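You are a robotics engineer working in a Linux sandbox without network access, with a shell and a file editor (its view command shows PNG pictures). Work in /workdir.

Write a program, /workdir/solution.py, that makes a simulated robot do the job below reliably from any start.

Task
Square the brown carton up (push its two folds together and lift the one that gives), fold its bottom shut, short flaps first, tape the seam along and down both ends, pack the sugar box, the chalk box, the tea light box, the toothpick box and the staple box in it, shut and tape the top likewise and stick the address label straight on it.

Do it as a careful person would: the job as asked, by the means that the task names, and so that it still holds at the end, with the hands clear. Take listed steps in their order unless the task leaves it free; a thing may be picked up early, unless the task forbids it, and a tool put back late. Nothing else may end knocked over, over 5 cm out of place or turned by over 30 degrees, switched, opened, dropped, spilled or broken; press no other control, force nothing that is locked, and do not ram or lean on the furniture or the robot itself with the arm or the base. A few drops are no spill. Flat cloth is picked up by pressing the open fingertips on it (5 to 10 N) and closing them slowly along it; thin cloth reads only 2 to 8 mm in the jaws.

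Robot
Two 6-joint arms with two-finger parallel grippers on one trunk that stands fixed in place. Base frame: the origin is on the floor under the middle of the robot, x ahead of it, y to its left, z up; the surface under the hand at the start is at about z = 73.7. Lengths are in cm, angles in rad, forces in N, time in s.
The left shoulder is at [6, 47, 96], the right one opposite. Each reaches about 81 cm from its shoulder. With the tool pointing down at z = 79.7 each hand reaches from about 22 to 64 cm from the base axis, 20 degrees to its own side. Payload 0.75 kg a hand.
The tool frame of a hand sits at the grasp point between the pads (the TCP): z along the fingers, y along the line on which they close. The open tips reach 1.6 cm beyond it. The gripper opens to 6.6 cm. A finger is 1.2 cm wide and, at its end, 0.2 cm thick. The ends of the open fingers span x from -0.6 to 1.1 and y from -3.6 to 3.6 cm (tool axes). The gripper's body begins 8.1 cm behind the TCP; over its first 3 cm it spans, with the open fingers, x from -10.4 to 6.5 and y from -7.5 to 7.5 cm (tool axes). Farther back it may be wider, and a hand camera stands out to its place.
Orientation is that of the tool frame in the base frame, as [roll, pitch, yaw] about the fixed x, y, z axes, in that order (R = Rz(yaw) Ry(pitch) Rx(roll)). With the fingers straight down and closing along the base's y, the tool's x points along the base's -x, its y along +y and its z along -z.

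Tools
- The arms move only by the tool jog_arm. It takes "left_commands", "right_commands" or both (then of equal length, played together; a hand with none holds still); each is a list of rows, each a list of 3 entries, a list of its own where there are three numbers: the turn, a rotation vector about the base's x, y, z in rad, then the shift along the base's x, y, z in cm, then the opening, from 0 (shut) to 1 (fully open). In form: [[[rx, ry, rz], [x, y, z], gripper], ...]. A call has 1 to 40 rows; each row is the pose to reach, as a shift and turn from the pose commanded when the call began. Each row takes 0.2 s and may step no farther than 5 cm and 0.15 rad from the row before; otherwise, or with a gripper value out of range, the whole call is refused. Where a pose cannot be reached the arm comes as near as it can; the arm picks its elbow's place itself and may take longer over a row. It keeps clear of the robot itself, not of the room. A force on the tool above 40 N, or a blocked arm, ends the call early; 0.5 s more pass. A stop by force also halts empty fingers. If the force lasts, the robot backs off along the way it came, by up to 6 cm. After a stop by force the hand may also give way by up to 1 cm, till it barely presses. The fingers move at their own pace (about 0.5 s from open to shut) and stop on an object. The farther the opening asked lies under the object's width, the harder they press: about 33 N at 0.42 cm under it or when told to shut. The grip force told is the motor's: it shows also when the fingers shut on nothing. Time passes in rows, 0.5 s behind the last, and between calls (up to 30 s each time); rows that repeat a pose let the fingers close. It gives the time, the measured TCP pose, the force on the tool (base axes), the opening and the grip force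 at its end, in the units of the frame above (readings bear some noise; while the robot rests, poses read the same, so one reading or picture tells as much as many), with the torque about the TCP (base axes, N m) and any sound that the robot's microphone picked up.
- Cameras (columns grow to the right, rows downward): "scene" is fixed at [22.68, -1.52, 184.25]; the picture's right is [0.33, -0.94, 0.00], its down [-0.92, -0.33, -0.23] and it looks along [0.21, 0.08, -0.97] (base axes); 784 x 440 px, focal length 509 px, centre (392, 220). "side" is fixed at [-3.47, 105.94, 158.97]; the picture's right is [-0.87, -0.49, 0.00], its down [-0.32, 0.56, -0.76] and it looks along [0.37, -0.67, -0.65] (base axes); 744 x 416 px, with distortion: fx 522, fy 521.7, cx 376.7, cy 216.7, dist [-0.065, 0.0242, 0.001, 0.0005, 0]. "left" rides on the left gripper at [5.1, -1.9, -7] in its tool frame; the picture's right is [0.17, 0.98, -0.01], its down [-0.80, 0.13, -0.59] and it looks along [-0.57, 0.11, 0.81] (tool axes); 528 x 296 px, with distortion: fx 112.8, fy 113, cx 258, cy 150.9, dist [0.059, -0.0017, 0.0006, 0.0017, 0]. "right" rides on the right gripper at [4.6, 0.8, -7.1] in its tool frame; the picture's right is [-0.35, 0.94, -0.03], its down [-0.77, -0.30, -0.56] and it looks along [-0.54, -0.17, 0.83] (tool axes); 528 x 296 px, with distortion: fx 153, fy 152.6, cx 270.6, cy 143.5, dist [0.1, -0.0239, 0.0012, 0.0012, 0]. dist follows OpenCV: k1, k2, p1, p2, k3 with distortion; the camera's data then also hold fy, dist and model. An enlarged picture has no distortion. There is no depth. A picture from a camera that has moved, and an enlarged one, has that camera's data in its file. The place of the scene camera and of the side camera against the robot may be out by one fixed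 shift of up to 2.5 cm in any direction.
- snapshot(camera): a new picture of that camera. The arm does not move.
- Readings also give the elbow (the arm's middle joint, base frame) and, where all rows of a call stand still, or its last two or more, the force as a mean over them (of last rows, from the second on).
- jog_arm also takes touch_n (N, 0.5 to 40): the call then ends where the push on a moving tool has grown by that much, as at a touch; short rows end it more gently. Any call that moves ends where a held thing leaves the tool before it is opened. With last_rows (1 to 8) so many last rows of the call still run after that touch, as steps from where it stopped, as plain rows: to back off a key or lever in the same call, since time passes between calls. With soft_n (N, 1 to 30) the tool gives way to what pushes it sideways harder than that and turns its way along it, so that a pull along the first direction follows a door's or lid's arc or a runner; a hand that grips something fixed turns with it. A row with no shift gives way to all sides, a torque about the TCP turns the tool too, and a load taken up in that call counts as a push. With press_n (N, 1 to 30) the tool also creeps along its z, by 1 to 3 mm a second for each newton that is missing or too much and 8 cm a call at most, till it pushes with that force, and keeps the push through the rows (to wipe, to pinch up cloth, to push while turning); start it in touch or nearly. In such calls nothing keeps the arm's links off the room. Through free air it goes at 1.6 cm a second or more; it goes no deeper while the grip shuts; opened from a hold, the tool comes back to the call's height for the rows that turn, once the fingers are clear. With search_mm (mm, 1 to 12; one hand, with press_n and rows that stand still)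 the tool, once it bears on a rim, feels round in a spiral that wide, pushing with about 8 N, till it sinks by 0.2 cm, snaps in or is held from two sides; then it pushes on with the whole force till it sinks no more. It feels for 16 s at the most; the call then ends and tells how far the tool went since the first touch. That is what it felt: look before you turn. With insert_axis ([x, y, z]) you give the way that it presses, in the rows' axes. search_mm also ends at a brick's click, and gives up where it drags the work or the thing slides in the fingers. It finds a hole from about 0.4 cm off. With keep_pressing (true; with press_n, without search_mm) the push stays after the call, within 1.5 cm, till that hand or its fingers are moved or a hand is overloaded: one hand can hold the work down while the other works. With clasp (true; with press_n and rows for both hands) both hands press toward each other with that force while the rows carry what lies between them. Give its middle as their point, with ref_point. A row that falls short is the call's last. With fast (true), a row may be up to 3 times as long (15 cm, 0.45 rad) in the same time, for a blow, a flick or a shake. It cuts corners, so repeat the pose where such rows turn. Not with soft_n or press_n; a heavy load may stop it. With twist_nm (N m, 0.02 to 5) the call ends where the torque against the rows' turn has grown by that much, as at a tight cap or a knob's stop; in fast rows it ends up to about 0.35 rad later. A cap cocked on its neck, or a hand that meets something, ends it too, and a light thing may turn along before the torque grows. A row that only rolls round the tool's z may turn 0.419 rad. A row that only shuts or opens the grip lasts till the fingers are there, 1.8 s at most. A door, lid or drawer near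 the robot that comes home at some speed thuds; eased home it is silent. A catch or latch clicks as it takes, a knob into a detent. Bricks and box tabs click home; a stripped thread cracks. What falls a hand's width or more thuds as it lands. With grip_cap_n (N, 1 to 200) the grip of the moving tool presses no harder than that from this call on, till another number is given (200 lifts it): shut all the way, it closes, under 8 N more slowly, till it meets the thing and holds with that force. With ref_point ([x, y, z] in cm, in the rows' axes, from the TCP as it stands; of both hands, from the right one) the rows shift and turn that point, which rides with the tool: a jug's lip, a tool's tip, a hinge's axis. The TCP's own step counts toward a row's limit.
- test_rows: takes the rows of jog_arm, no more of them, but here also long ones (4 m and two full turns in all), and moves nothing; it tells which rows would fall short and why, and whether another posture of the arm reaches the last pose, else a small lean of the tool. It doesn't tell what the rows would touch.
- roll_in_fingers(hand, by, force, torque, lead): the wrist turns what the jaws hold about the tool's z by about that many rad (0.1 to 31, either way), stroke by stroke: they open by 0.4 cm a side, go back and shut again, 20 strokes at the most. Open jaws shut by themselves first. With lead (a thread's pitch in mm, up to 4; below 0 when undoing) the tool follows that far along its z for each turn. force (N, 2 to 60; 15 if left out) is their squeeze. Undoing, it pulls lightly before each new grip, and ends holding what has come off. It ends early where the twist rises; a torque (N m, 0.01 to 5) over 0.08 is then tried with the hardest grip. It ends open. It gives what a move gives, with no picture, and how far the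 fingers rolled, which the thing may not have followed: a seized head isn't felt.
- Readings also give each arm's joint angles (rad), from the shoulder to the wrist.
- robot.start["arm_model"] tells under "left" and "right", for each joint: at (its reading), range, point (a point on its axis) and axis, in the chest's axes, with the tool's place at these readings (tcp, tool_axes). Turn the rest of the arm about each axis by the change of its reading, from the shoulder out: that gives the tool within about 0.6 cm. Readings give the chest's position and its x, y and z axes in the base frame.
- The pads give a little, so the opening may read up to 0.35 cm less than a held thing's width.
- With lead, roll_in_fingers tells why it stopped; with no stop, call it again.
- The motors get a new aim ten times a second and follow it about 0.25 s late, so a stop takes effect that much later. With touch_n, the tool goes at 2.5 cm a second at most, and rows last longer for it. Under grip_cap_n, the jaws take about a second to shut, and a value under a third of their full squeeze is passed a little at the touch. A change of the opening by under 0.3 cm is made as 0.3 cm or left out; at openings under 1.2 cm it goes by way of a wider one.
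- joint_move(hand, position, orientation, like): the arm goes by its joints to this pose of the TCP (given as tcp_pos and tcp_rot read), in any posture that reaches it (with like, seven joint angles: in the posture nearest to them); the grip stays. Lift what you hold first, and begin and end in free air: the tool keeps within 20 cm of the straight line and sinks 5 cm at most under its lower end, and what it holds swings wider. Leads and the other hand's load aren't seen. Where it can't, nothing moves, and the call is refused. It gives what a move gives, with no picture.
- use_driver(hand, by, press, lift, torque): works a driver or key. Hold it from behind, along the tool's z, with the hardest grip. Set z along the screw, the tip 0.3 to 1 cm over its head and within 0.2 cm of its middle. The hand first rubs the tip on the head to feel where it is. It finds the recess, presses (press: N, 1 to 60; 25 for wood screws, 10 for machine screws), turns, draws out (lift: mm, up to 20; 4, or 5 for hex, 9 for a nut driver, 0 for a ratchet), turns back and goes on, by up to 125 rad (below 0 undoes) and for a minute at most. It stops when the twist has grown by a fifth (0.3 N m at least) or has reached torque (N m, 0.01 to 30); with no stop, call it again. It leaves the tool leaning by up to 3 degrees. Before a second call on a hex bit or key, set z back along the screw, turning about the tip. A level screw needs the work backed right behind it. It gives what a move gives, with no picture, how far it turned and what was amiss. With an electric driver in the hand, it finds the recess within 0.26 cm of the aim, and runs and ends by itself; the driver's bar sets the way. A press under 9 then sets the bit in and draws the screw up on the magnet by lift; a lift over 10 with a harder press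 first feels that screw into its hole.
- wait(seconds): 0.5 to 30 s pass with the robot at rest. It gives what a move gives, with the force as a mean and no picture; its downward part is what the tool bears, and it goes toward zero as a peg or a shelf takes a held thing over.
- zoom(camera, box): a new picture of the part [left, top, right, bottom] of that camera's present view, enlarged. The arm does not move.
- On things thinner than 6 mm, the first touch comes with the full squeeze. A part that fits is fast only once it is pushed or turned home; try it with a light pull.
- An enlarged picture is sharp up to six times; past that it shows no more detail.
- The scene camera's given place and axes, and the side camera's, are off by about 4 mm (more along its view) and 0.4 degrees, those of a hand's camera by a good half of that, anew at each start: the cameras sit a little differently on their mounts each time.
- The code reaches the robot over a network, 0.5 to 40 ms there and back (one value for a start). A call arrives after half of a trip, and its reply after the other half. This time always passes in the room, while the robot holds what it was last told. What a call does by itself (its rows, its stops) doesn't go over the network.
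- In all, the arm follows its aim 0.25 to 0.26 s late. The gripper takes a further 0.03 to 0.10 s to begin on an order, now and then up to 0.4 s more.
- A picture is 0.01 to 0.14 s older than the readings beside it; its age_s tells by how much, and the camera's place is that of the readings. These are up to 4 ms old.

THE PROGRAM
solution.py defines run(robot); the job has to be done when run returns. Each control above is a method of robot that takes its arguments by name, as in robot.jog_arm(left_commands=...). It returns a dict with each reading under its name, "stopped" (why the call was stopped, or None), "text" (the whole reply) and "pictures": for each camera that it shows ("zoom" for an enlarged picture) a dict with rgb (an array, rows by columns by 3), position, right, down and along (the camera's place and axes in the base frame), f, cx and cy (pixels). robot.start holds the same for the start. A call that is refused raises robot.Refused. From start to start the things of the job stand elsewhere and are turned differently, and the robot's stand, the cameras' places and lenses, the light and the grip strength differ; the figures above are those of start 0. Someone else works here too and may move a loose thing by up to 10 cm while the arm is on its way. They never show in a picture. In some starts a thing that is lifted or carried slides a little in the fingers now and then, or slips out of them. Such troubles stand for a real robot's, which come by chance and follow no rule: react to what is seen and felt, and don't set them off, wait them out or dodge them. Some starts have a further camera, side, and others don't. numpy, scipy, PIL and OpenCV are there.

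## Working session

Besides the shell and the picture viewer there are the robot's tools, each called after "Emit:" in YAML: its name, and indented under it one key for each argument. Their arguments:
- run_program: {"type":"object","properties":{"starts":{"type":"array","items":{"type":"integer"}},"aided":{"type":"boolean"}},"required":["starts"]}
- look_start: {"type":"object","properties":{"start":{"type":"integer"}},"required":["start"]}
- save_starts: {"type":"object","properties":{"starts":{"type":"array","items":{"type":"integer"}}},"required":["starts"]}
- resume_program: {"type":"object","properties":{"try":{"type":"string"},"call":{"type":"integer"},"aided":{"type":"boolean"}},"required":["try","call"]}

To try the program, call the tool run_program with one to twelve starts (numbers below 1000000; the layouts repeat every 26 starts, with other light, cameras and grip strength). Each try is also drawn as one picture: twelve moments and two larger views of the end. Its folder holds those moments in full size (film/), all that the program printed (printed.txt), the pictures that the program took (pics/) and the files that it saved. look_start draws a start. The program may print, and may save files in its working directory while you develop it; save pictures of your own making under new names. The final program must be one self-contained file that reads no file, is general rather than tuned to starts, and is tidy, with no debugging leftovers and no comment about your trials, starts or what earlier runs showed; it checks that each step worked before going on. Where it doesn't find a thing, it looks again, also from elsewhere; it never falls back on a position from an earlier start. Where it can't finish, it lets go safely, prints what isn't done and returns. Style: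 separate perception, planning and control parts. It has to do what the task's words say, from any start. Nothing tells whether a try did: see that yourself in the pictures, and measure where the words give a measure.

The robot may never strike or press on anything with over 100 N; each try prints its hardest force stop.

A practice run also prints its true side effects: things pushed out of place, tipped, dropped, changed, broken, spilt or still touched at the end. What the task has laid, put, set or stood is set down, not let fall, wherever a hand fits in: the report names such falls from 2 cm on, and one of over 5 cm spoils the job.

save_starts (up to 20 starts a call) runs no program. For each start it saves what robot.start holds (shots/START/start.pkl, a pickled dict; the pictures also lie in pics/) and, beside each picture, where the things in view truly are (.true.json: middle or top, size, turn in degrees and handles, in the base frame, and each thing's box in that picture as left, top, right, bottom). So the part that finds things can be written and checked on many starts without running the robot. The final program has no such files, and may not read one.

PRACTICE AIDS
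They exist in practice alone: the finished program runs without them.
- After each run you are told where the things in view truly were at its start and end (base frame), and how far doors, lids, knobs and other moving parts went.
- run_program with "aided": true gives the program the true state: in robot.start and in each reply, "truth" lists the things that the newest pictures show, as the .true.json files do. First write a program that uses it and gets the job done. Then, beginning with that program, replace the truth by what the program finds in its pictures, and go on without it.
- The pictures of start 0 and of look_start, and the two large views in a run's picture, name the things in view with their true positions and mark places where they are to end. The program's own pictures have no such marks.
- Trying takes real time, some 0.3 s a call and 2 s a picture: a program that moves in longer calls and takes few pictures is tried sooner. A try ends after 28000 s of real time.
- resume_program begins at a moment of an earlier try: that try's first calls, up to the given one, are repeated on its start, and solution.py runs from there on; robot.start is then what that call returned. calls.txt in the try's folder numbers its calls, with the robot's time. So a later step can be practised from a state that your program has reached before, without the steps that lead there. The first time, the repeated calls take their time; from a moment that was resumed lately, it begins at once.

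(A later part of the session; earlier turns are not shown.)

View /workdir/view/ends169.png

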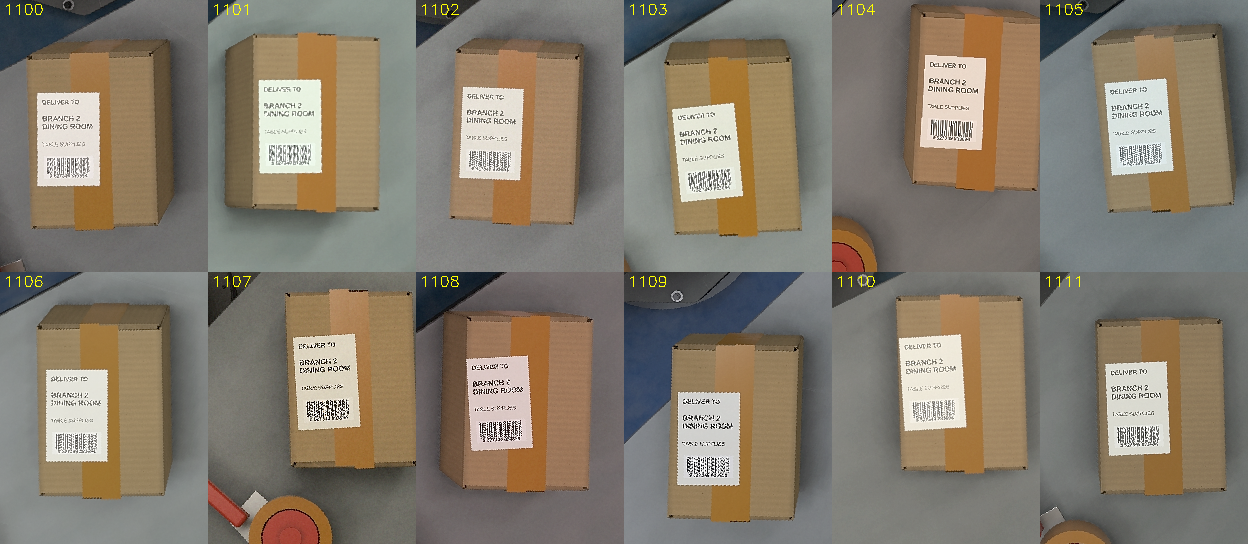

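View /workdir/runs/169_start1110/film.png

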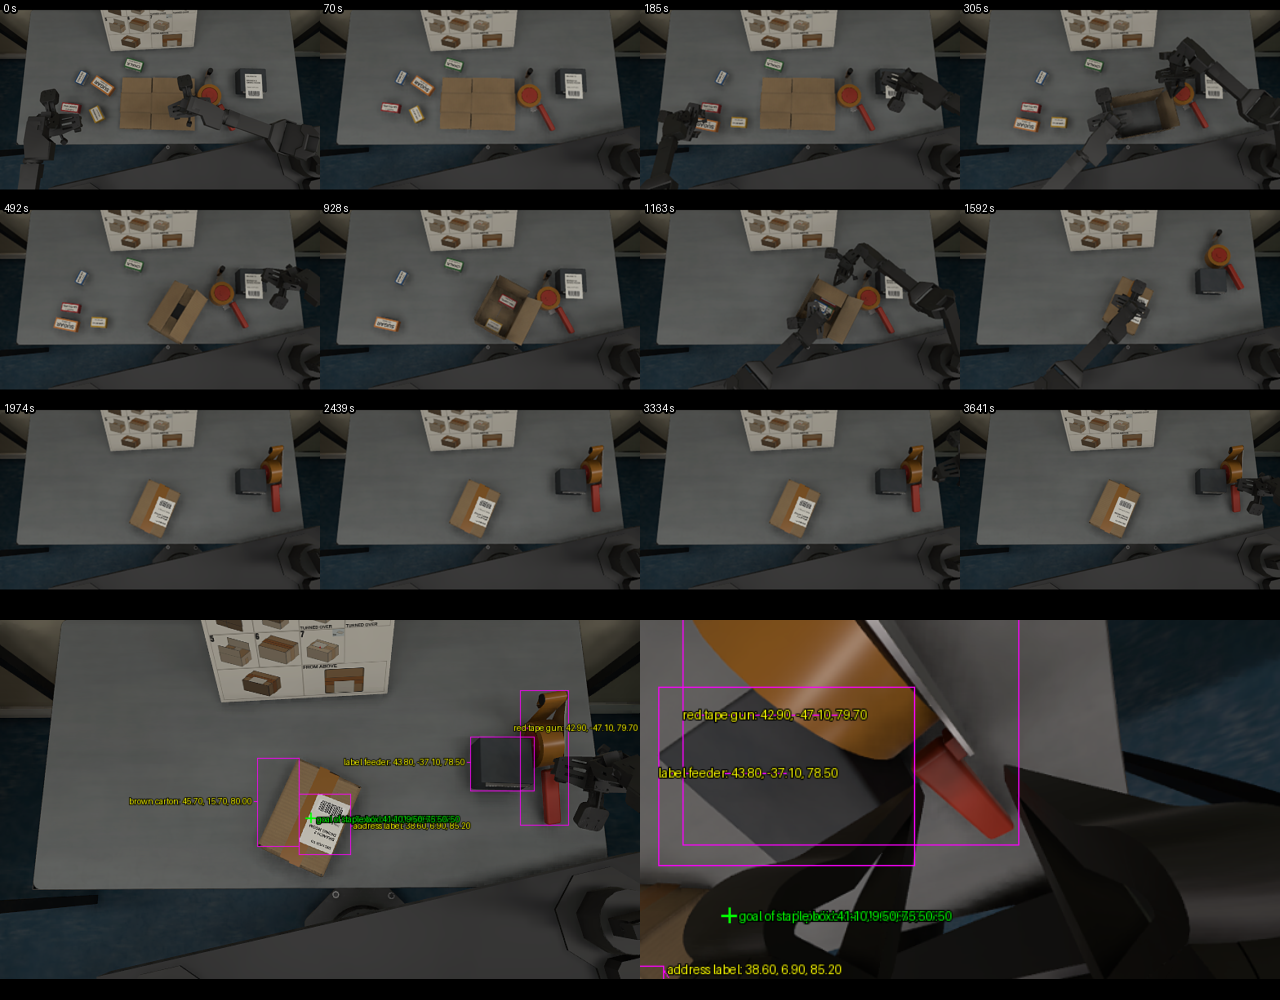

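```bash
cd /workdir; cat src/52_job_tape.py; cat src/58_job_run.py
```

```text
    # Handling the tape gun

    def holds_gun(self):
        return 1.6 < self.arms.opening("right") < 3.1

    def hold_gun(self, grip):
        """Notes the tool's pose in the frame of the gun that it holds."""
        self.gun_hold = grip
        self.arms.burden["right"], self.arms.contact["right"] = gun_burden(grip), apply(inv(grip), ROLLER)

    def slide_gun(self, goals):
        """Slides the lying gun to the first of the goals to which its way is free, with another grip after each failure.

        False if there is no such way, or if sliding keeps failing and the gun can be lifted instead.
        """
        arms, work = self.arms, self.work
        paths = list(islice((path for goal in islice(goals, 20) for path in gun_slides(work, goal)), self.failed_slides + 1))
        if not paths or self.failed_slides > 1 and free_to_lift(work, work.gun):
            self.failed_slides = 0
            return False
        path, arms.gap["right"] = paths[-1], GUN_GAP
        self.failed_slides += 1
        self.travel(right=path)
        arms.settle("right")
        check(arms.descend("right", raised(path[1], 0.8), 4), "the fingers came down on the tape gun")
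        arms.bear("right", 12, 0.7 + max(0, arms.overshoot("right")[2]))
        arms.go("right", gap=0, hold=4, grip_cap_n=15)
        check(self.holds_gun(), "the fingers missed the tape gun")
        arms.go("right", [raised(T, arms.aim["right"][2, 3] - path[1][2, 3]) for T in path[1:-1]], speed=5, turn=15)
        arms.go("right", gap=GUN_GAP, hold=2)
        arms.go("right", path[-1], grip_cap_n=200)
        self.failed_slides = 0
        return True

    def free_gun(self):
        """Slides the gun to where it can be lifted, if it lies hemmed in or too far off. True if it was slid."""
        work = self.work
        return not free_to_lift(work, work.gun) and self.slide_gun(gun_spots(work, work.gun))

    def reach_for_gun(self):
        """Brings the right fingers down beside the gun's handle. Returns the path that lifts the gun, or None if it lies elsewhere."""
        arms, work = self.arms, self.work
        self.locate_gun()
        if self.free_gun():
            return None
        path = gun_lift(work, work.gun) or gun_lift(work, work.gun, HOLDING_TORQUE)
        check(path, "the tape gun is out of reach")
        arms.gap["right"] = GUN_GAP
        self.travel(right=[backed(path[0], 8), *path])
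        arms.settle("right")
        seen = fit_lying_gun(self.sight.from_hand("right"), work.gun)
        if seen is None or apart(seen, work.gun) > 2:
            return None
        path = [pose((apply(seen, GUN_GRIP) - apply(work.gun, GUN_GRIP)) / 2) @ T for T in path]
        if arms.descend("right", [backed(path[0], 6), backed(path[0], 1.8)], 6):
            return path
        arms.go("right", backed(path[0], 8))
        return None

    def lift_gun(self):
        arms = self.arms
        path = first(filter(None, (self.reach_for_gun() for _ in range(5))), "the tape gun is not where it was seen")
        arms.go("right", path[0], speed=6)
        arms.go("right", gap=0, hold=4, grip_cap_n=15)
        check(self.holds_gun(), "the tape gun's handle was missed")
        path = inward_lift(self.work, self.work.gun, path)
        self.work.gun, self.gun_seat = None, TAPING_HOLD
        self.hold_gun(TAPING_HOLD)
        arms.go("right", path[1:], speed=8)
        check(self.holds_gun(), "the tape gun has slipped out")

    def take_gun(self):
        """Lifts the tape gun and lets it swing in the fingers till it hangs across them."""
        self.lift_gun()
        self.travel(right=[aloft(25, 20)], load=dangling_load(self.arms.aim["right"]))
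        self.travel(right=[aloft(25, 90), aloft(25, 140)])
        self.arms.go("right", aloft(25, 137), hold=3)
        self.arms.go("right", hold=2, grip_cap_n=200)

    def held_gun(self):
        return self.arms.pose("right") @ inv(self.gun_hold)

    def roller(self):
        return apply(inv(self.carton) @ self.held_gun(), ROLLER)

    def see_held_gun(self):
        """Finds how the gun sits in the fingers now."""
        check(self.holds_gun(), "the tape gun has slipped out")
        hold = fit_held_gun(self.sight.look(moved(self.held_gun(), GUN_BLOCKS)), self.arms.pose("right"), self.gun_seat)
        if hold is not None:
            self.hold_gun(hold)

    def lay_gun(self, room):
        """Lays the gun that hangs from the fingers on the table, near its home but outside some room."""
        spot = gun_place(self.work, self.gun_home, room)
        arms, path = self.arms, gun_lift(self.work, spot)[::-1]
        self.hold_gun(gun_grip(25))
        self.travel(right=path, load=gun_load(self.gun_hold) + dangling_load(arms.aim["right"]))
        arms.go("right", path[1], speed=8)
        arms.burden["right"], arms.contact["right"] = (0.0, TIP), TIP
        with suppress(Halt):
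            arms.go("right", [path[2], raised(path[3], 0.4)], speed=6, grip_cap_n=12)
        if arms.overshoot("right")[2] > 0.8:
            arms.go("right", raised(arms.pose("right"), 0.3), speed=4)
        self.work.gun, self.gun_hold = spot, None
        arms.go("right", gap=GUN_GAP, hold=3)
        arms.go("right", backed(arms.aim["right"], 8), grip_cap_n=200)
        self.park()

    def move_gun(self, room=()):
        self.lift_gun()
        self.lay_gun(room)

    def put_gun(self, room=()):
        self.travel(right=[aloft(25, 90)])
        self.travel(right=[aloft(25, 20)])
        self.lay_gun(room)

    # Taping

    def taping(self, *points):
        return [self.carton @ gun @ self.gun_hold for gun in rolled(*points)]

    def roll(self, *points, push=0 * Z, speed=8):
        """Moves the gun through the points. True if tape was heard to come off the roll."""
        earlier = len(self.arms.sounds)
        self.arms.go("right", self.taping(*points), push=self.carton[:3, :3] @ push, speed=speed, turn=20)
        return "rip" in self.arms.sounds[earlier:]

    def tape_torn(self):
        """Whether the present strip was heard to snap since it first took hold."""
        return "snap" in self.arms.sounds.partition("rip")[2]

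    def stick(self, points, inward, force, spare=0, hopping=False):
        """Feeds the roller in till it bears and the tape takes, and rolls it through the points, or hops from one to the next.

        So many last points are spare, for when no tape has run on the stretch before. Returns the point where the roller ends.
        """
        def pressed(point, off=0.0):
            return np.add(point, [*((depth - off) * inward[1:]), 0, 0])

        arms, way = self.arms, self.carton[:3, :3] @ inward
        depth, taken, heard = -0.7, False, []
        while True:
            check(depth < 3, "the tape gun's roller found no hold")
            taken |= self.roll(pressed(points[0]), push=force * inward, speed=3) or arms.force("right") @ way < -9
            slack = arms.overshoot("right") @ way
            depth += max(0.3, slack)
            if slack < (0.3 if taken else -1.2):
                break
        needed = len(points) - spare - 2
        for start, end in zip(points, points[1:]):
            if hopping:
                self.roll(pressed(start, 0.9), pressed(end, 0.9), speed=4)
            stretch = pressed(end, 0.5) if hopping else pressed(start), pressed(end)
            heard.append(self.roll(*stretch, push=1.1 * force * inward, speed=2.5))
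            depth += np.clip(arms.overshoot("right") @ way, 0, 0.7) + 0.3 * (not heard[-1])
            if len(heard) > needed and heard[-1]:
                break
        check(sum(heard) >= needed, "the tape did not stick")
        return points[len(heard)]

    def roll_along(self, start, end):
        self.roll((start, ON_LID + 0.8, 10, 0), speed=3)
        self.stick([(y, ON_LID, 10, 0) for y in np.linspace(start, end, 4)], -Z, force=8)

    def press_lid(self, aside):
        self.arms.go("left", [lid_hold(self.carton, up, aside) for up in (3, 0)], push=0 * Z, speed=8)
        self.arms.go("left", push=-18 * Z)
        self.arms.bear("left", 15)

    def begin_strip(self, leg):
        """Lays the tape up the first end, round the edge and along to the middle of the seam, in one piece.

        On the wall the roller hops: rolled upward under pressure, the gun turns in the fingers. The tape snaps where the roller
        runs over the edge, and where it leaves the wall too far under it.
        """
        leg = np.add(leg + [np.add(leg[-1], [0, up, -2.5 * up, 0]) for up in (1, 2, 3)], [0, self.leg_rise, 0, 0])
        self.roll(leg[0] + [-1.5, 0.3, 0, 0])
        self.arms.sounds = ""
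        top = self.stick(leg, Y, force=5, spare=3, hopping=True)
        self.roll(top + [-0.8, 0, 0, 0], speed=3)
        self.roll(top + [-0.8, 0, 0, 0], (-ON_WALL - 0.5, 7, -30, 0), (-9.4, ON_LID + 1.2, 10, 0))
        too_high = self.tape_torn()
        self.see_held_gun()
        self.roll_along(-9.4, -0.5)
        self.roll((self.roller()[1], ON_LID + 1.8, 10, 0))
        if self.tape_torn():
            self.leg_rise += -0.6 if too_high else 0.6
            raise Halt("the tape has snapped at the carton's edge")

    def tape_first_half(self):
        """Holds the long flaps shut while it tapes up the first end and along to the middle of the seam."""
        self.see_carton(FOLDED)
        arms, carton, leg = self.arms, self.carton, first_leg(self.work, self.carton, self.gun_hold, 1.0, HOLDING_TORQUE)
        check(leg, "the tape gun has no room at the carton's first end")
        above, (down, away) = (-17, 14, -35, leg[0][3]), seam_hold(carton)
        arms.gap["left"] = FULL_OPENING
        self.travel(left=down + away, right=self.taping(above, leg[0]))
        arms.go("left", down[2], push=-8 * Z, speed=6)
        arms.go("left", down[3], push=-18 * Z, speed=3)
        self.roll(above, np.add(leg[0], [-2.5, 3, 0, 0]))
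        self.see_carton(SHUT)
        check(abs(apply(inv(self.carton), arms.tip("left"))[0]) < 2.8, "the fingers do not hold both long flaps")
        self.see_held_gun()
        check(travel_time(self.gun_hold, TAPING_HOLD, 2.2, 20) < 1, "the tape gun has slid in the fingers")
        self.gun_seat = pose(self.gun_hold[:3, 3], TAPING_HOLD[:3, :3])
        self.begin_strip(leg)
        arms.go("left", away[0], push=0 * Z, speed=6)
        with suppress(FellShort):
            arms.go("left", away[-1])

    def tape_second_half(self):
        """Brings the carton to where the gun reaches its second end, tapes on and down that end, and tears the tape off."""
        arms, middle = self.arms, self.roller()[1] + 1
        self.travel(left=[self.carton @ wall_push(7, 14), self.carton @ wall_push(0), lid_hold(self.carton, 0)])
        for _ in range(3):
            goal = finishing_place(self.work, self.carton, self.gun_hold, at_a_pinch=True)
            if goal is not None:
                self.push_carton(goal)
            leg = last_leg(self.work, self.carton, self.gun_hold, 0.2 if goal is None else 0.8, HOLDING_TORQUE)
            if leg or goal is None:
                break
        check(leg, "the carton could not be pushed into the tape gun's reach")
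        self.press_lid(5.8)
        self.roll_along(middle, 9.8)
        arms.go("left", lid_hold(self.carton, 2), push=0 * Z, speed=6)
        arms.shift("left", self.carton[:3, :3] @ [3, -4, 1])
        self.roll(*leg[:3])
        self.press_lid(2)
        self.see_held_gun()
        self.roll(leg[2])
        self.stick([*np.linspace(*leg[3:], 3), np.add(leg[-1], [0, -0.6, 0, 0])], -Y, force=5, spare=1)
        whole = not self.tape_torn()
        with suppress(FellShort):
            self.roll(np.add(leg[-1], [1, 0.6, 0, 0]), speed=4)
        arms.go("left", lid_hold(self.carton, 2, 2), push=0 * Z, speed=6)
        arms.go("left", lid_hold(self.carton, 20, 12))
        self.park("left")
        arms.go("right", tearing_off(arms.aim["right"], self.carton), speed=8)
        arms.draw_in("right")
        check(whole, "the tape has snapped before its end")

    def tape_seam(self):
        self.see_carton(FOLDED)
        for _ in range(3):
            start = first(starting_places(self.work, self.carton), "there is no place where the carton can be taped")
            if start is self.carton:
                break
            self.slide_carton(start, FOLDED)
        self.take_gun()
        self.tape_first_half()
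        self.tape_second_half()

    def stow_gun(self, room):
        if self.holds_gun():
            self.travel(right=[aloft(25, 90)])
            self.see_carton(SHUT)
            self.put_gun(room())

    def tape(self, room):
        """Tapes the seam and lays the gun down, outside the room that the next step needs."""
        for _ in range(2):
            self.persist(self.tape_seam, tries=CARRYING_TRIES)
            self.persist(lambda: self.stow_gun(room), self.locate_gun)
            self.see_carton(SHUT)
            if tape_contrast(self.sight.look(self.work.carton), self.carton) > 0.06:
                return
        raise Halt("no tape shows on the seam")

    # The steps of the job, in their order

    def calibrate(self):
        """Learns where the hands truly are, and where the scene camera is, from views of the flat carton."""
        arms = self.arms
        self.survey()
        for hand in HANDS:
            found = first((found for found in map(self.measure_arm, [hand] * 3) if found),
                          f"the {hand} arm could not be measured")
            arms.zero[hand], arms.base[hand], arms.mount[hand] = found
            arms.aim[hand] = arms.pose(hand)
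        middle = pose(np.mean([SHOULDER[hand] - apply(arms.base[hand], SHOULDER[hand]) for hand in HANDS], axis=0))
        self.sight.correction, self.work.table = middle, self.work.table + middle[2, 3]
        for hand in HANDS:
            arms.base[hand], arms.aim[hand] = middle @ arms.base[hand], middle @ arms.aim[hand]
        self.survey()
        self.gun_home = self.work.gun

    def square_up(self):
        def attempt(angles):
            self.open_carton(self.persist(lambda: self.start_opening(next(heights), next(angles)), self.survey, 8))
            self.overbend()

        heights = cycle(((0.24, 0.8), (0.38, 0.9), (0.3, 0.68)))
        ajar = chain([(0,)], cycle([(5, 5, 2.5, 0)]))  # once opened and pressed flat again, the carton springs up a little
        self.persist(lambda: attempt(cycle(next(ajar))), self.flatten)

    def shut_bottom(self):
        self.stand_up("folding the bottom")
        self.fold_flaps(0)

    def tape_bottom(self):
        self.tape(lambda: bench_room(self.work))

    def fill(self):
        self.persist(self.lay_down, lambda: self.see_carton(SHUT))
        self.stand_up("packing")
        self.persist(self.splay_near_flap, lambda: self.see_carton((0, 0, -SPLAY / 2, 0)))
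        self.centre_carton((0, 0, -SPLAY, 0))
        self.pack()

    def shut_top(self):
        self.see_carton((0, 0, -SPLAY, 0))
        self.bench = self.work.bench("folding the top", self.foot)
        self.fold_flaps(SPLAY)

    def tape_top(self):
        goal = self.work.bench("labelling", self.foot)
        self.tape(lambda: label_room(self.work, self.carton, goal))
        self.persist(lambda: self.slide_carton(goal, SHUT), lambda: self.see_carton(SHUT))

    def stick_label(self):
        hold = level = seen = None
        for _ in range(5):
            if hold is None:
                level = self.persist(self.peel_label)
            elif (seen := self.lay_label(hold)) is not None:
                break
            hold = self.show_label(level)
        check(seen is not None, "the label did not stay on the carton")
        check(abs(wrap(heading(seen[:3, 0]) - heading(self.carton[:3, 1]))) < 5, "the label does not lie straight")

    def return_gun(self):
        """Brings the gun back to where it was at the start, unless it lies there."""
        for _ in range(5):
            if travel_time(self.locate_gun() @ GUN_MIDDLE, self.gun_home @ GUN_MIDDLE, 2.5, 12) < 1:
                return
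            self.persist(lambda: self.slide_gun([self.gun_home]) or self.free_gun() or self.move_gun(), self.locate_gun)
        raise Halt("the tape gun is not back in its place")

    def tidy_up(self):
        if distance(apply(self.gun_home, lattice(GUN_BLOCKS, 2.5)), self.work.carton) < 4:
            aside = pose(6 * Y) @ self.carton
            self.persist(lambda: self.slide_carton(aside, SHUT), lambda: self.see_carton(SHUT))
        self.return_gun()


STEPS = {"find the things": Job.calibrate, "square the carton up": Job.square_up, "fold the bottom shut": Job.shut_bottom,
         "tape the bottom": Job.tape_bottom, "pack the boxes": Job.fill, "fold the top shut": Job.shut_top,
         "tape the top": Job.tape_top, "stick the label on": Job.stick_label, "put the tape gun back": Job.tidy_up}


def run(robot):
    job, undone = Job(robot), list(STEPS)
    try:
        while undone:
            STEPS[undone[0]](job)
            undone.pop(0)
        print("The carton is packed, taped and labelled.")
    except Halt as failure:
        job.let_go()
        if job.gun_home is not None:
            with suppress(Halt):
                job.return_gun()
                undone.pop()
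        print(f"Stopped: {failure}. Not done: {', '.join(undone) or 'nothing'}.")
```

```bash
cd /workdir; cat src/56_job_label.py src/33_plan_label.py; tail -n 75 runs/169_start1108/calls.txt | cut -c1-170
```

```text
    # Labelling

    def peel_label(self):
        """Takes the label off the feeder. Returns the tool's pose in the frame of the label as it will be laid."""
        arms, work = self.arms, self.work
        self.look_over_table()
        work.label = self.seek("label", lambda view: find_label(view, work.table))
        grip, level = label_grips(work, self.carton)
        path, arms.gap["right"] = peeling(work.label, grip), 3.0
        self.travel(right=path)
        arms.go("right", path[1], speed=8)
        arms.settle("right")
        check(arms.force("right")[2] < 12, "the fingers came down on something at the label")
        arms.go("right", path[2], speed=4)
        arms.go("right", gap=0, hold=4, grip_cap_n=200)
        arms.go("right", path[3:], speed=4)
        return level

    def show_label(self, level):
        """Brings the label over the carton. Returns the tool's pose in the label's frame, or None if it isn't in the fingers."""
        arms, over = self.arms, raised(self.carton @ LABEL_PLACE, 7)
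        arms.go("right", gap=0, hold=2)
        self.travel(right=[raised(over @ level, 6), raised(over @ level, -6)], load=[apply(inv(level) @ DROOP, LABEL)])
        arms.go("right", over @ level, speed=6)
        arms.settle("right")
        self.see_carton(SHUT)
        seen = fit_label(self.sight.look([apply(over, LABEL)], 4, 0.08), over @ DROOP)
        if seen is None:
            return None
        return inv(place(*seen[:2, 3], over[2, 3], heading(seen[:3, 1]) - 90)) @ over @ level

    def lay_label(self, hold):
        """Lays the label along the seam, holds it while the fingers slide out, and presses it down. Returns where it is seen then."""
        def dab(x, gap):
            arms.go("left", [raised(arms.aim["left"], 1.5), label @ dabbing(x, 1.5)], gap=gap, push=0 * Z, speed=6)
            arms.go("left", label @ dabbing(x, -0.2), push=-10 * Z, speed=4, hold=1)

        arms, label = self.arms, self.carton @ LABEL_PLACE
        arms.go("right", [label @ pose([x, 0, up]) @ hold for x, up in ((0.4, 3.5), (0, 1.4))], speed=3)
        arms.gap["left"] = 0.0
        self.travel(left=[label @ dabbing(4, 6), label @ dabbing(-5, 0)])
        for x in (3.9, 2.6):
            dab(x, 0.0)
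        arms.shift("right", 0.7 * Z, gap=1.5, hold=3, speed=2)
        arms.go("right", [backed(arms.aim["right"], 4), raised(backed(arms.aim["right"], 5), 6)], speed=3)
        self.park("right")
        for gap, x in product((0.0, 5.0), np.linspace(4.6, -4.6, 6)):
            dab(x, gap)
        arms.shift("left", 6 * Z, push=0 * Z)
        self.park()
        self.see_carton(SHUT)
        return fit_label(self.sight.look(self.work.carton, 2, 0.08), self.carton @ LABEL_PLACE)


LABEL_PLACE = place(-3.1, 0, LID, 90)
DROOP = pose([-0.2, 0, -1.4], rot(X, 11) @ rot(Y, 19))  # how the label hangs from its corner


def label_grip(bearing, bracket, pitch=0):
    """The right hand, in the label's frame, holding the left corner of its free end."""
    return at([np.interp(bearing, [-90, -60, -20], [-4.8, -4.3, -5.0]), 2.0, 0],
              rot(Z, bearing) @ tool_axes([cos(pitch), 0, -sin(pitch)], bracket * Y))


def peeling(label, grip):
    """The right hand's path to the label and off the feeder with it."""
    return [raised(backed(label @ grip, 4), 9), backed(label @ grip, 4), label @ grip, label @ pose([-1, 0, 4]) @ grip,
            raised(label @ grip, 16)]


def label_grips(work, carton):
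    """The grip that takes the label, and the same grip with the hand level, which lays it on the carton."""
    blocks, body = work.solids("gun", "carton", "feeder"), [apply(carton, block(8, 11, LID))]
    for room, pitch, bearing, bracket in product((1, 0), (10, 15, 20), (-60, -75, -90, -45, -95, -100, -32, -20), (1, -1)):
        grip, level = label_grip(bearing, bracket, pitch), label_grip(bearing, bracket)
        taking, laying = peeling(work.label, grip), [raised(backed(carton @ LABEL_PLACE @ level, back), 1.4) for back in (0, 4)]
        if reachable("right", taking) and reachable("right", laying) \
                and min(clearance(taking, 0.0, blocks + body), clearance(laying, 0.0, blocks + work.feeder)) > room:
            return grip, level
    raise Halt("the label is out of reach")


def label_room(work, carton, goal):
    """Where the carton and the right hand will pass till the label is on."""
    poses = sliding(work, "right", carton, goal)[1:-1:3] + peeling(work.label, label_grips(work, goal)[0])[1:3]
    return [apply(blend(carton, goal, share), block(9, 12, LID))
            for share in (0.3, 0.6, 1)] + [part for T in poses for part in moved(T, hand_solids(3))]


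def dabbing(x, up):
    """The left hand over a place along the laid label."""
    return at([x, 0, up], tool_axes([-sin(25), 0, -cos(25)], -X), [-0.6, 0, 1.6])
702 1460.7 s jog_arm
703 1462.3 s jog_arm
704 1463.9 s jog_arm
705 1468.0 s jog_arm
706 1475.1 s jog_arm
707 1476.5 s jog_arm
708 1478.0 s jog_arm
709 1479.4 s jog_arm
710 1480.9 s jog_arm
711 1482.3 s jog_arm
712 1483.8 s jog_arm
713 1485.2 s jog_arm
714 1486.7 s jog_arm
715 1488.1 s jog_arm
716 1489.6 s jog_arm
717 1491.0 s jog_arm
718 1492.5 s jog_arm
719 1495.1 s jog_arm
720 1496.7 s jog_arm
721 1498.0 s jog_arm
722 1499.6 s jog_arm
723 1500.9 s jog_arm
724 1502.5 s jog_arm
725 1503.8 s jog_arm
726 1505.4 s jog_arm
727 1506.7 s jog_arm
728 1508.3 s jog_arm
729 1509.6 s jog_arm
730 1511.2 s jog_arm
731 1512.5 s jog_arm
732 1520.2 s jog_arm
733 1520.2 s zoom
734 1520.5 s zoom
735 1520.6 s zoom
736 1520.6 s zoom
737 1520.7 s zoom
738 1520.7 s zoom
739 1520.8 s zoom
740 1520.8 s zoom
741 1527.1 s jog_arm
742 1527.9 s jog_arm
743 1530.0 s jog_arm
744 1530.8 s jog_arm
745 1531.5 s jog_arm
746 1537.9 s jog_arm
747 1539.1 s jog_arm
748 1540.5 s jog_arm
749 1541.8 s jog_arm
750 1543.8 s jog_arm
751 1547.6 s jog_arm
752 1547.7 s zoom
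753 1547.7 s zoom
754 1547.8 s zoom
755 1547.8 s zoom
756 1547.9 s zoom
757 1547.9 s zoom
758 1553.9 s jog_arm
759 1554.7 s jog_arm
760 1555.4 s jog_arm
761 1556.1 s jog_arm
762 1558.3 s jog_arm
763 1559.0 s jog_arm
764 1559.8 s jog_arm
765 1560.6 s jog_arm
766 1564.9 s jog_arm
767 1571.5 s jog_arm
768 1572.8 s jog_arm
769 1574.0 s jog_arm
770 1580.0 s jog_arm
771 1580.0 s zoom
772 1580.1 s zoom
773 1580.1 s zoom
774 1580.2 s zoom
775 1580.2 s zoom
776 1580.3 s zoom
```

```bash
cd /workdir; grep -n "^def \|^class " src/20_sight.py; wc -l src/*.py; nproc
```

```text
10:def ramp(values, low, high):
14:class Camera:
25:class View(Camera):
108:def outline_mask(solids, origin=PLAN[0, 0], shape=PLAN.shape[:2]):
116:def stencil(solids, yaw):
123:def coverage(plan, solids, yaw):
129:def search(parts, yaws):
139:def climb(score, start, steps, rounds=2):
149:def trace(view, own, other, solids, reach):
180:def align(sightings, spread, reaches=(2.0, 1.0, 0.5)):
201:def rim(x, y, width):
206:def find_box(view, name, table, top, handled=False):
221:def fit_box(view, name, guess):
233:def find_flat_carton(view, table, depth=0.001):
239:def card_sighting(view, model):
243:def fit_flat_carton(view, guess, depth):
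254:def fit_carton(view, guess, shape, spread=()):
271:def fit_gaping_carton(view, flat):
279:def fit_arm(hand, looks, flat):
295:def find_gun(view, table):
301:def gun_match(view):
308:def fit_lying_gun(view, guess):
318:def fit_held_gun(view, tool, hold):
339:def find_label(view, table):
348:def fit_label(view, guess):
355:def flaps_showing(view, carton):
362:def tape_contrast(view, carton):
371:def box_showing(view, name, box):
377:def largest_patch(mask):
382:def find_table(view, table, things):
389:def find_sign(view, table, top):
401:class Sight:
   192 src/00_head.py
    32 src/05_arm.py
    69 src/15_things.py
   443 src/20_sight.py
   427 src/30_plan.py
    62 src/31_plan_pack.py
   208 src/32_plan_tape.py
    40 src/33_plan_label.py
   217 src/40_arms.py
   275 src/50_job.py
   330 src/51_job_carton.py
   270 src/52_job_tape.py
    51 src/54_job_pack.py
    53 src/56_job_label.py
    97 src/58_job_run.py
  2766 total
2
```

```bash
cd /workdir; sed -n 1,200p src/20_sight.py; sed -n 295,353p src/20_sight.py; sed -n 401,443p src/20_sight.py; cat src/15_things.py
```

```text
# ====================================================================================================
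# Perception
# ====================================================================================================

HUES = {"red": (-14, 14), "orange": (17, 36), "yellow": (35, 60), "green": (85, 160), "blue": (200, 240)}


def ramp(values, low, high):
    return np.clip((values - low) / (high - low), 0, 1).astype(np.float32)


class Camera:
    def __init__(self, picture, correction):
        self.position = apply(correction, picture["position"])
        self.axes = np.array([picture["right"], picture["down"], picture["along"]]) @ correction[:3, :3].T
        self.focal, self.centre = picture["f"], np.array([picture["cx"], picture["cy"]]) - 0.5

    def project(self, points):
        seen = (np.asarray(points) - self.position) @ self.axes.T
        return self.centre + self.focal * seen[..., :2] / np.maximum(seen[..., 2:], 1)


class View(Camera):
    """A picture with its camera, each pixel graded by how much it looks like each colour of the workplace."""

    def __init__(self, picture, correction=pose(), grey=None, fingers=()):
        super().__init__(picture, correction)
        self.rgb = cv2.GaussianBlur(picture["rgb"].astype(np.float32), (0, 0), 0.7)
        self.shape = self.rgb.shape[:2]
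        self.open = picture["rgb"].any(axis=2).astype(np.float32)
        self.grey = self.table_grey(self.paint(fingers)) if grey is None else grey
        hue, depth, light = cv2.split(cv2.cvtColor(self.rgb / self.grey, cv2.COLOR_RGB2HSV))

        def tint(low, high, least, strength=depth):
            return ramp(np.abs(wrap(hue - (low + high) / 2)), (high - low) / 2 + 3, (high - low) / 2 - 1) \
                * ramp(strength, least - 0.06, least + 0.06) * ramp(light, 0.2, 0.35)

        pale, under_glare = ramp(depth, 0.29, 0.19), depth * np.maximum(light, 1)
        self.light, self.depth = light, depth
        self.tinge = {name: tint(*span, 0.22, under_glare) for name, span in HUES.items()}
        self.colour = {"red": tint(*HUES["red"], 0.35, under_glare), "amber": tint(17, 58, 0.54),
                       "brown": tint(19, 44, 0.25, under_glare),
                       "white": pale * ramp(light, 1.2, 1.45), "dark": ramp(depth, 0.35, 0.25) * ramp(light, 0.75, 0.6),
                       "grey": ramp(depth, 0.35, 0.25) * ramp(light, 1.35, 0.75),
                       "table": pale * ramp(light, 0.6, 0.78) * ramp(light, 1.45, 1.2)}

    def table_grey(self, covered):
        """The colour of the table top, which fills most of the space in front of the robot."""
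        points = np.array([[x, y, 74.0] for x in range(28, 70) for y in range(-55, 55)])
        points = points[(points - self.position) @ self.axes[2] > 1]
        points = points[np.linalg.norm(points - self.position, axis=1) < 15 + 2 * (self.position[2] - 74)]
        columns, rows = self.project(points).round().astype(int).T
        shown = (columns >= 0) & (columns < self.shape[1]) & (rows >= 0) & (rows < self.shape[0])
        shown[shown] = covered[rows[shown], columns[shown]] == 0
        pixels = self.rgb[rows[shown], columns[shown]] if shown.sum() > 30 else self.rgb[covered == 0]
        depth = np.ptp(pixels, axis=1) / (pixels.max(axis=1) + 1)
        pixels = pixels[depth <= max(0.25, np.percentile(depth, 10))] + 0.5
        light = pixels.mean(axis=1)
        grey = np.median(pixels[(light >= np.percentile(light, 40)) & (light <= np.percentile(light, 80))], axis=0)
        for _ in range(2):
            off = np.maximum(np.ptp(pixels / grey, axis=1) / 0.2, np.abs((pixels / grey).mean(axis=1) - 1) / 0.3)
            grey = np.median(pixels[off <= max(1, off.min())], axis=0)
        return grey

    def panels(self, colour, within=()):
        """Grades what is white, and also what is pale and ringed by a colour: a box's printed panel in the shade.

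        Within the given solids, the ring may have gaps.
        """
        frame = (self.tinge[colour] > 0.5).astype(np.uint8)
        if (frame * self.paint(within)).any():
            cv2.fillConvexPoly(frame, cv2.convexHull(cv2.findNonZero(frame * self.paint(within))), 1)
        mirrored = np.vstack([frame[::-1], frame])  # closes a ring that the picture's upper edge cuts
        ringed = ndimage.binary_fill_holes(mirrored)[len(frame):] * (1 - self.tinge[colour])
        return np.maximum(self.colour["white"], 0.8 * ringed * ramp(self.depth, 0.29, 0.19) * ramp(self.light, 0.7, 0.9))

    def paint(self, solids):
        """The pixels that convex solids cover."""
        mask = np.zeros(self.shape, np.uint8)
        for solid in solids:
            cv2.fillConvexPoly(mask, cv2.convexHull(np.round(self.project(solid) * 16).astype(np.int32)), 1, shift=4)
        return mask

    def hide(self, solids, margin=0.7):
        """Marks what lies behind these solids as unseen."""
        self.open = self.open * (1 - self.paint([(solid[:, None] + block(*[margin] * 3)).reshape(-1, 3) for solid in solids]))
        return self

    def share(self, grades, solids):
        return cv2.mean(grades, self.paint(solids))[0]

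    def total(self, grades, solids):
        mask = self.paint(solids)
        return cv2.mean(grades, mask)[0] * cv2.countNonZero(mask)

    def plan(self, grades, z):
        """The grades as seen straight from above, on the cells of the table plan."""
        pixels = self.project(np.dstack([PLAN, np.full(PLAN.shape[:2], z)])).astype(np.float32)
        return cv2.remap(grades, pixels[..., 0], pixels[..., 1], cv2.INTER_LINEAR)


CELL = 0.25
PLAN = np.dstack(np.meshgrid(np.arange(10, 90, CELL), np.arange(-80, 80, CELL)))


def outline_mask(solids, origin=PLAN[0, 0], shape=PLAN.shape[:2]):
    """The cells of a plan that convex solids cover."""
    mask = np.zeros(shape, np.uint8)
    for solid in solids:
        cv2.fillConvexPoly(mask, cv2.convexHull(np.round((solid[:, :2] - origin) / CELL * 16).astype(np.int32)), 1, shift=4)
    return mask


def stencil(solids, yaw):
    """The turned outline of solids round the middle cell of a small plan."""
    cells = int(np.linalg.norm(np.vstack(solids)[:, :2], axis=1).max() / CELL) + 2
    turned = [solid @ rz(np.radians(yaw)).T for solid in solids]
    return outline_mask(turned, -cells * CELL, (2 * cells + 1,) * 2).astype(np.float32)


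def coverage(plan, solids, yaw):
    """For each cell, the mean of a plan under the solids if they stood there."""
    kernel = stencil(solids, yaw)
    return cv2.filter2D(plan, -1, kernel / kernel.sum(), borderType=cv2.BORDER_CONSTANT)


def search(parts, yaws):
    """The match, place and yaw at which all parts of a thing, each a plan of its colour and solids, match best."""
    found = []
    for yaw in yaws:
        match = np.prod([np.maximum(coverage(plan, solids, yaw), 0) for plan, solids in parts], axis=0)
        cell = np.unravel_index(match.argmax(), match.shape)
        found.append((match[cell] ** (1 / len(parts)), *PLAN[cell], yaw))
    return max(found)


def climb(score, start, steps, rounds=2):
    """The numbers near the start that give the highest score."""
    best, steps = np.array(start, float), np.array(steps, float)
    for lap in range(rounds):
        simplex = np.vstack([np.zeros(len(best)), np.eye(len(best)) * (-0.5) ** lap])
        best = best + steps * optimize.minimize(lambda u: -score(*(best + u * steps)), simplex[0], method="Nelder-Mead",
                                                options={"initial_simplex": simplex, "xatol": 0.03, "fatol": np.inf}).x
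    return best


def trace(view, own, other, solids, reach):
    """Finds the edge between two grades along the outline of solids, within so many cm.

    Returns a function that tells, for the same solids placed elsewhere, by how many cm their outline misses it.
    """
    corners, first, samples, normals = np.vstack(solids), 0, [], []
    pixels, mask, each = view.project(corners), view.paint(solids), np.eye(len(corners))
    for solid in solids:
        hull = first + cv2.convexHull(view.project(solid).astype(np.float32), returnPoints=False)[:, 0]
        for a, b in zip(hull, np.roll(hull, -1)):
            count = int(np.linalg.norm(corners[b] - corners[a]) / 0.5 + 0.5)
            samples += [each[a] + (each[b] - each[a]) * (i + 0.5) / count for i in range(count)]
            normals += [unit((pixels[b] - pixels[a])[::-1] * [1, -1])] * count
        first += len(solid)
    samples, normals, steps = np.array(samples), np.array(normals), np.linspace(-1.3, 1.3, 53)
    points, scale = view.project(samples @ corners), view.focal / np.maximum((samples @ corners - view.position) @ view.axes[2],
                                                                             1)
    span = np.maximum(reach * scale, 5)

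    def read(grades, offsets):
        where = (points[:, None] + offsets[..., None] * normals[:, None]).astype(np.float32)
        return cv2.remap(grades, where[..., 0], where[..., 1], cv2.INTER_LINEAR)

    inside, outside = (read(grades, span[:, None] * steps) * read(view.open, span[:, None] * steps) for grades in (own, other))
    step = ndimage.uniform_filter1d(inside, 6)[:, 3:-9] * ndimage.uniform_filter1d(outside, 6)[:, 10:-2]
    best = (step * (1 - 0.3 * np.abs(steps[6:-6]))).argmax(axis=1)
    sure = (step.max(axis=1) > 0.3) & (read(mask, np.full((len(points), 1), 1.6))[:, 0] == 0)
    edge = points + (span * steps[6:-6][best])[:, None] * normals
    return lambda placed: (np.sum((view.project(samples @ np.vstack(placed)) - edge) * normals, axis=1) / scale)[sure]


def align(sightings, spread, reaches=(2.0, 1.0, 0.5)):
    """The numbers, each likely within its spread, for which outlines best follow the edges in the pictures.

    Each sighting is a view, the grades of a thing and of its background, and a function from the numbers to solids.
    Also returns how many cm of outline agree.
    """
    numbers, spread = np.zeros(len(spread)), np.asarray(spread, float)
    for reach in reaches:
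        traces = [(trace(view, own, other, model(*numbers), reach), model) for view, own, other, model in sightings]

        def misses(trial):
            return np.concatenate([miss(model(*trial)) for miss, model in traces])

        def costs(trial):
            miss = misses(trial) / (0.3 * reach)
            return np.concatenate([np.sign(miss) * np.sqrt(np.log1p(miss ** 2)), 2 * trial / spread])

        numbers = optimize.least_squares(costs, numbers, x_scale=spread, xtol=1e-3, ftol=1e-4).x
    return numbers, 0.5 * np.sum(np.abs(misses(numbers)) < 0.25)


def find_gun(view, table):
    red, amber = (view.plan(view.colour[kind], table + 5) for kind in ("red", "amber"))
    match, x, y, yaw = search([(red, [GUN_HANDLE]), (red, [GUN_HUB]), (np.maximum(red, amber), [GUN_ROLL])], range(-180, 180, 6))
    return fit_lying_gun(view, place(x, y, table + GUN_HEIGHT, yaw)) if match > 0.6 else None


def gun_match(view):
    """A function that tells how well the picture shows the tape gun at a pose."""
    red = 2 * view.colour["red"] + view.colour["dark"] - 1
    roll = red + 2 * view.colour["amber"]
    return lambda T: 2 * view.total(red, [apply(T, GUN_HANDLE)]) + view.total(roll, [apply(T, GUN_ROLL)])


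def fit_lying_gun(view, guess):
    match, middle = gun_match(view), pose([9, 0, 0])

    def T(x, y, yaw):
        return guess @ middle @ place(x, y, 0, yaw) @ inv(middle)

    found = T(*climb(lambda *p: match(T(*p)), [0, 0, 0], [0.6, 0.6, 4]))
    return found if view.share(view.colour["red"], moved(found, [GUN_HANDLE, GUN_HUB])) > 0.6 else None


def fit_held_gun(view, tool, hold):
    """The tool's pose in the frame of the gun, which may have swung and slid in the fingers. None if it isn't seen."""
    red = (2 * view.colour["red"] - 0.7) * view.open
    tape = red + (2 * view.colour["amber"] + 0.3 * view.colour["brown"]) * view.open
    per_cm = view.focal / np.linalg.norm(tool[:3, 3] - view.position)

    def held(swing, twist, along, deeper):
        return pose(hold[:3, 3] + [0.7 * along, 0, 0.3 * deeper], rot(Y, 12 * swing) @ rot(Z, twist) @ hold[:3, :3])

    def match(*slip):
        gun = tool @ inv(held(*slip))
        plated = apply(inv(gun), view.position)[2] < 0
        shown = 1 - plated * view.paint([apply(gun, GUN_PLATE)])
        return (view.total(red, [apply(gun, GUN_HANDLE)]) + view.total(tape * shown,
                                                                       moved(gun, [GUN_ROLL, GUN_ROLLER]))) / per_cm ** 2

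    start = max(([swing, 0, 0, 0] for swing in np.arange(-3, 2.1, 0.5)), key=lambda slip: match(*slip))
    slip = climb(lambda *slip: match(*slip) - 0.5 * np.dot(slip, slip), start, [0.3, 0.5, 0.5, 0.5])
    return held(*slip) if match(*slip) > 20 else None


def find_label(view, table):
    """The label on its feeder: white, with nothing white round it, and grey on all sides but the free end."""
    white, grey = (view.plan(grades, table + LABEL_HEIGHT) for grades in (view.colour["white"], view.colour["grey"] * view.open))
    sides = [block((-4, 5), (4.4 * s, 5.6 * s), 0) for s in (1, -1)] + [block((6.3 * s, 7.3 * s), 3.5, 0) for s in (1, -1)]
    match, x, y, yaw = search([(white, [LABEL])] * 3 + [(grey, sides[:3])] + [(1 - white, [side]) for side in sides],
                              range(-84, 90, 6))
    return fit_label(view, place(x, y, table + LABEL_HEIGHT, yaw)) if match > 0.8 else None


def fit_label(view, guess):
    grades = 2 * view.colour["white"] - 0.7
    x, y, yaw = climb(lambda x, y, yaw: view.total(grades, [apply(guess @ place(x, y, 0, yaw), LABEL)]), [0, 0, 0], [0.6, 0.6, 4])
    found = guess @ place(x, y, 0, yaw)
    return found if view.share(view.colour["white"], [apply(found, LABEL)]) > 0.4 else None

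class Sight:
    """Takes the pictures."""

    def __init__(self, robot, arms):
        self.robot, self.arms, self.picture, self.correction = robot, arms, robot.start["pictures"]["scene"], pose()
        self.grey, self.hand_greys = None, both(lambda _: [])
        self.frames = both(lambda hand: [0, 0, *robot.start["pictures"][hand]["rgb"].shape[1::-1]])

    def from_hand(self, hand):
        """A hand camera's view. Where little of the table shows in it, the camera's earlier views tell the table's grey."""
        arms, picture = self.arms, self.robot.zoom(camera=hand, box=self.frames[hand])["pictures"]["zoom"]
        correction, greys = arms.camera_correction(hand), self.hand_greys[hand]
        greys.append(View(picture, correction, fingers=moved(arms.pose(hand), hand_solids(arms.opening(hand))[:2])).grey)
        usual = np.median(greys, axis=0)
        return View(picture, correction, np.clip(greys[-1], 0.8 * usual, 1.2 * usual))

    def overview(self):
        """A scene view of the whole table, whose grey the following views go by."""
        self.grey = None
        view = self.look([block((22, 86), (-72, 66), (74, 78))], 0, 0.1)
        self.grey = view.grey
        return view

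    def look(self, points, margin=5.0, detail=0.12):
        """A scene view of the points and a margin, with so many cm to a pixel at most, pieced together if need be."""
        camera, size = Camera(self.picture, self.correction), np.array(self.picture["rgb"].shape[1::-1])
        points = np.vstack(points)
        per_cm, pixels = camera.focal / np.linalg.norm(points.mean(axis=0) - camera.position), camera.project(points)
        low = np.clip(pixels.min(axis=0) - margin * per_cm, 0, size - 20)
        high = np.clip(pixels.max(axis=0) + margin * per_cm, low + 20, size)
        scale = np.clip(max(1 / (per_cm * detail), np.min(size / (high - low + 5))), 1, 6)
        tile, extent = np.round(size / scale), tuple(np.ceil((high - low) * scale).astype(int).tolist())
        centre = (camera.centre + 0.5 - low) * scale
        whole = dict(self.picture, rgb=np.zeros((*extent[::-1], 3), np.uint8), f=camera.focal * scale, cx=centre[0], cy=centre[1])
        counts = np.ceil((high - low) / (tile - 3)).astype(int)
        for index in np.ndindex(*counts):
            corner = np.clip(np.round(low + (high - low) * (np.array(index) + 0.5) / counts - tile / 2), 0, size - tile)
            part = self.robot.zoom(camera="scene", box=[int(edge) for edge in (*corner, *(corner + tile))])["pictures"]["zoom"]
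            k = whole["f"] / part["f"]
            onto = [[k, 0, whole["cx"] - 0.5 - k * (part["cx"] - 0.5)], [0, k, whole["cy"] - 0.5 - k * (part["cy"] - 0.5)]]
            cv2.warpAffine(np.ascontiguousarray(part["rgb"]), np.array(onto), extent, whole["rgb"],
                           borderMode=cv2.BORDER_TRANSPARENT)
        return View(whole, self.correction, self.grey).hide(self.arms.solids())


# ====================================================================================================
# The things of the job
# ====================================================================================================

# Boxes have their frame in their middle, x along their length.
BOXES = {"sugar box": ((10.5, 5.0, 3.6), "orange"), "tea light box": ((8.2, 4.2, 3.4), "red"),
         "toothpick box": ((7.0, 4.8, 3.4), "yellow"), "chalk box": ((8.8, 5.2, 2.2), "green"),
         "staple box": ((6.6, 4.0, 2.6), "blue")}

# The tape gun has its frame in the handle's middle, x toward the roller and z away from the side plate.
GUN_HEIGHT, GUN_MIDDLE, ROLLER, ROLLER_RADIUS = 2.9, pose([9.35, 1.75, 0]), np.array([23.55, -3.35, 0.0]), 1.15
GUN_BOSS = np.array([13.0, 2.5, 2.4])
GUN_HANDLE, GUN_ROLL = block((-6, 6.9), 1.05, 1.6), drum(GUN_BOSS, 5.5, (-2.4, 2.4))
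GUN_HUB, GUN_ROLLER = drum(GUN_BOSS, 3.75, (2.4,)), drum(ROLLER, ROLLER_RADIUS, (-2.6, 2.6))
GUN_PLATE = np.array([[x, y, -2.75] for x, y in ((6, -1.2), (6, 1.2), (13, 5.5), (24, -2.3), (24, -4.4))])
GUN_BLOCKS = [block((-6, 6), 1.1, 1.6), block((6, 8), 1.3, 2.9), block((18, 24.7), (-4.5, 1), 2.9),
              *(apply(place(*GUN_BOSS[:2], 0, yaw), block(5.4, 2.2, 2.9)) for yaw in range(0, 180, 45))]

# The label's frame is in its middle, x from its free end into the feeder.
LABEL, LABEL_HEIGHT, FEEDER = block(5.7, 3.8, 0.0), 7.55, block((-2.6, 7.7), 6.3, (-7.5, -0.1))
LABEL_END = block((-5.7, -2.6), 3.8, (-0.4, 0.1))

# The carton's frame is in its middle, y along the seam and z toward the flaps that are being worked on.
HALF_WIDTH, HALF_LENGTH, LONG_HINGE, SHORT_HINGE, FLAP, BOARD = 7.5, 10.5, 5.05, 4.65, 7.6, 0.4
LID = LONG_HINGE + BOARD / 2
OPEN, FOLDED, SHUT = (0, -8, 0, -8), (50, 85, 50, 85), (90, 90, 90, 90)  # angles of the four flaps
FLAT_CARTON = block(12.7, 17.8, (0.0, 1.3))
FLAT_LAYERS = [block(12.7, (-3, 17.8), (0, 0.4)), block(12.3, (-17.8, -3), (0.25, 0.65)),
               block(12.3, (3, 17.8), (0.6, 1.0)), block(12.7, (-17.8, 3), (0.9, 1.3))]

# The gripper's rail, body, bracket, camera and wrist in the tool frame, and the platform that the arms stand on.
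HAND_BODY = [block(1.8, 7.5, (-10, -7.6)), block(3.2, 4, (-10, -7.6)), block((-10.6, 1.5), 2.5, (-14, -10)),
             block((3.9, 6.8), 2.7, (-9, -6.7)), block(3, 3, (-23, -14))]
PLATFORM = block((-20, 17.5), 62, (60, 83.6))
ARM_MOUNTS = [block(9.5, 9.5, (-12.4, 4)) + SHOULDER[hand] for hand in HANDS]


def hand_solids(gap):
    finger = block(1, (0, 1), (-7.6, 1.6)) * np.tile([[3.3, 3.0, 1], [0.85, 0.25, 1]], (4, 1)) + [0.25, gap / 2, 0]
    return [finger, finger * [1, -1, 1], *HAND_BODY]


def arm_solids(hand, q, gap):
    T, elbow, wrist = forward(hand, q)
    links = [apply(pose(elbow, tool_axes(end - elbow, rz(q[0]) @ Y)), block(3.5, 3, (-3, 32))) for end in (SHOULDER[hand], wrist)]
    return moved(T, hand_solids(gap)) + links


def box_corners(name):
    return block(*np.array(BOXES[name][0]) / 2)


def gaping(angle):
    """The carton, in the frame that it has when flat, opened at its folds by an angle."""
    lower = block(12.5, (-3.4, 18.0), (0.0, 0.8))
    return [np.vstack([lower, lower + 2 * HALF_WIDTH * (sin(angle) * Z - cos(angle) * Y)])]


def carton_panels(upper=(0, 0, 0, 0), lower=True, shear=0.0):
    """Walls and flaps of the opened carton. upper: how far the flaps at +x, +y, -x and -y are folded in, in degrees."""
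    panels = []
    for side, angle in enumerate(upper):
        out, half, hinge = (HALF_LENGTH, HALF_WIDTH, SHORT_HINGE) if side % 2 else (HALF_WIDTH, HALF_LENGTH, LONG_HINGE)
        wall = block((out, out + BOARD), half + BOARD / 2, (-hinge - FLAP * lower, hinge))
        flap = apply(pose([out, 0, hinge], ry(-np.radians(angle))), block((0, BOARD), half - 0.3, (0, FLAP)))
        panels += [panel @ rz(side * np.pi / 2).T @ [[cos(shear), sin(shear), 0], [0, 1, 0], [0, 0, 1]] for panel in (wall, flap)]
    return panels
```

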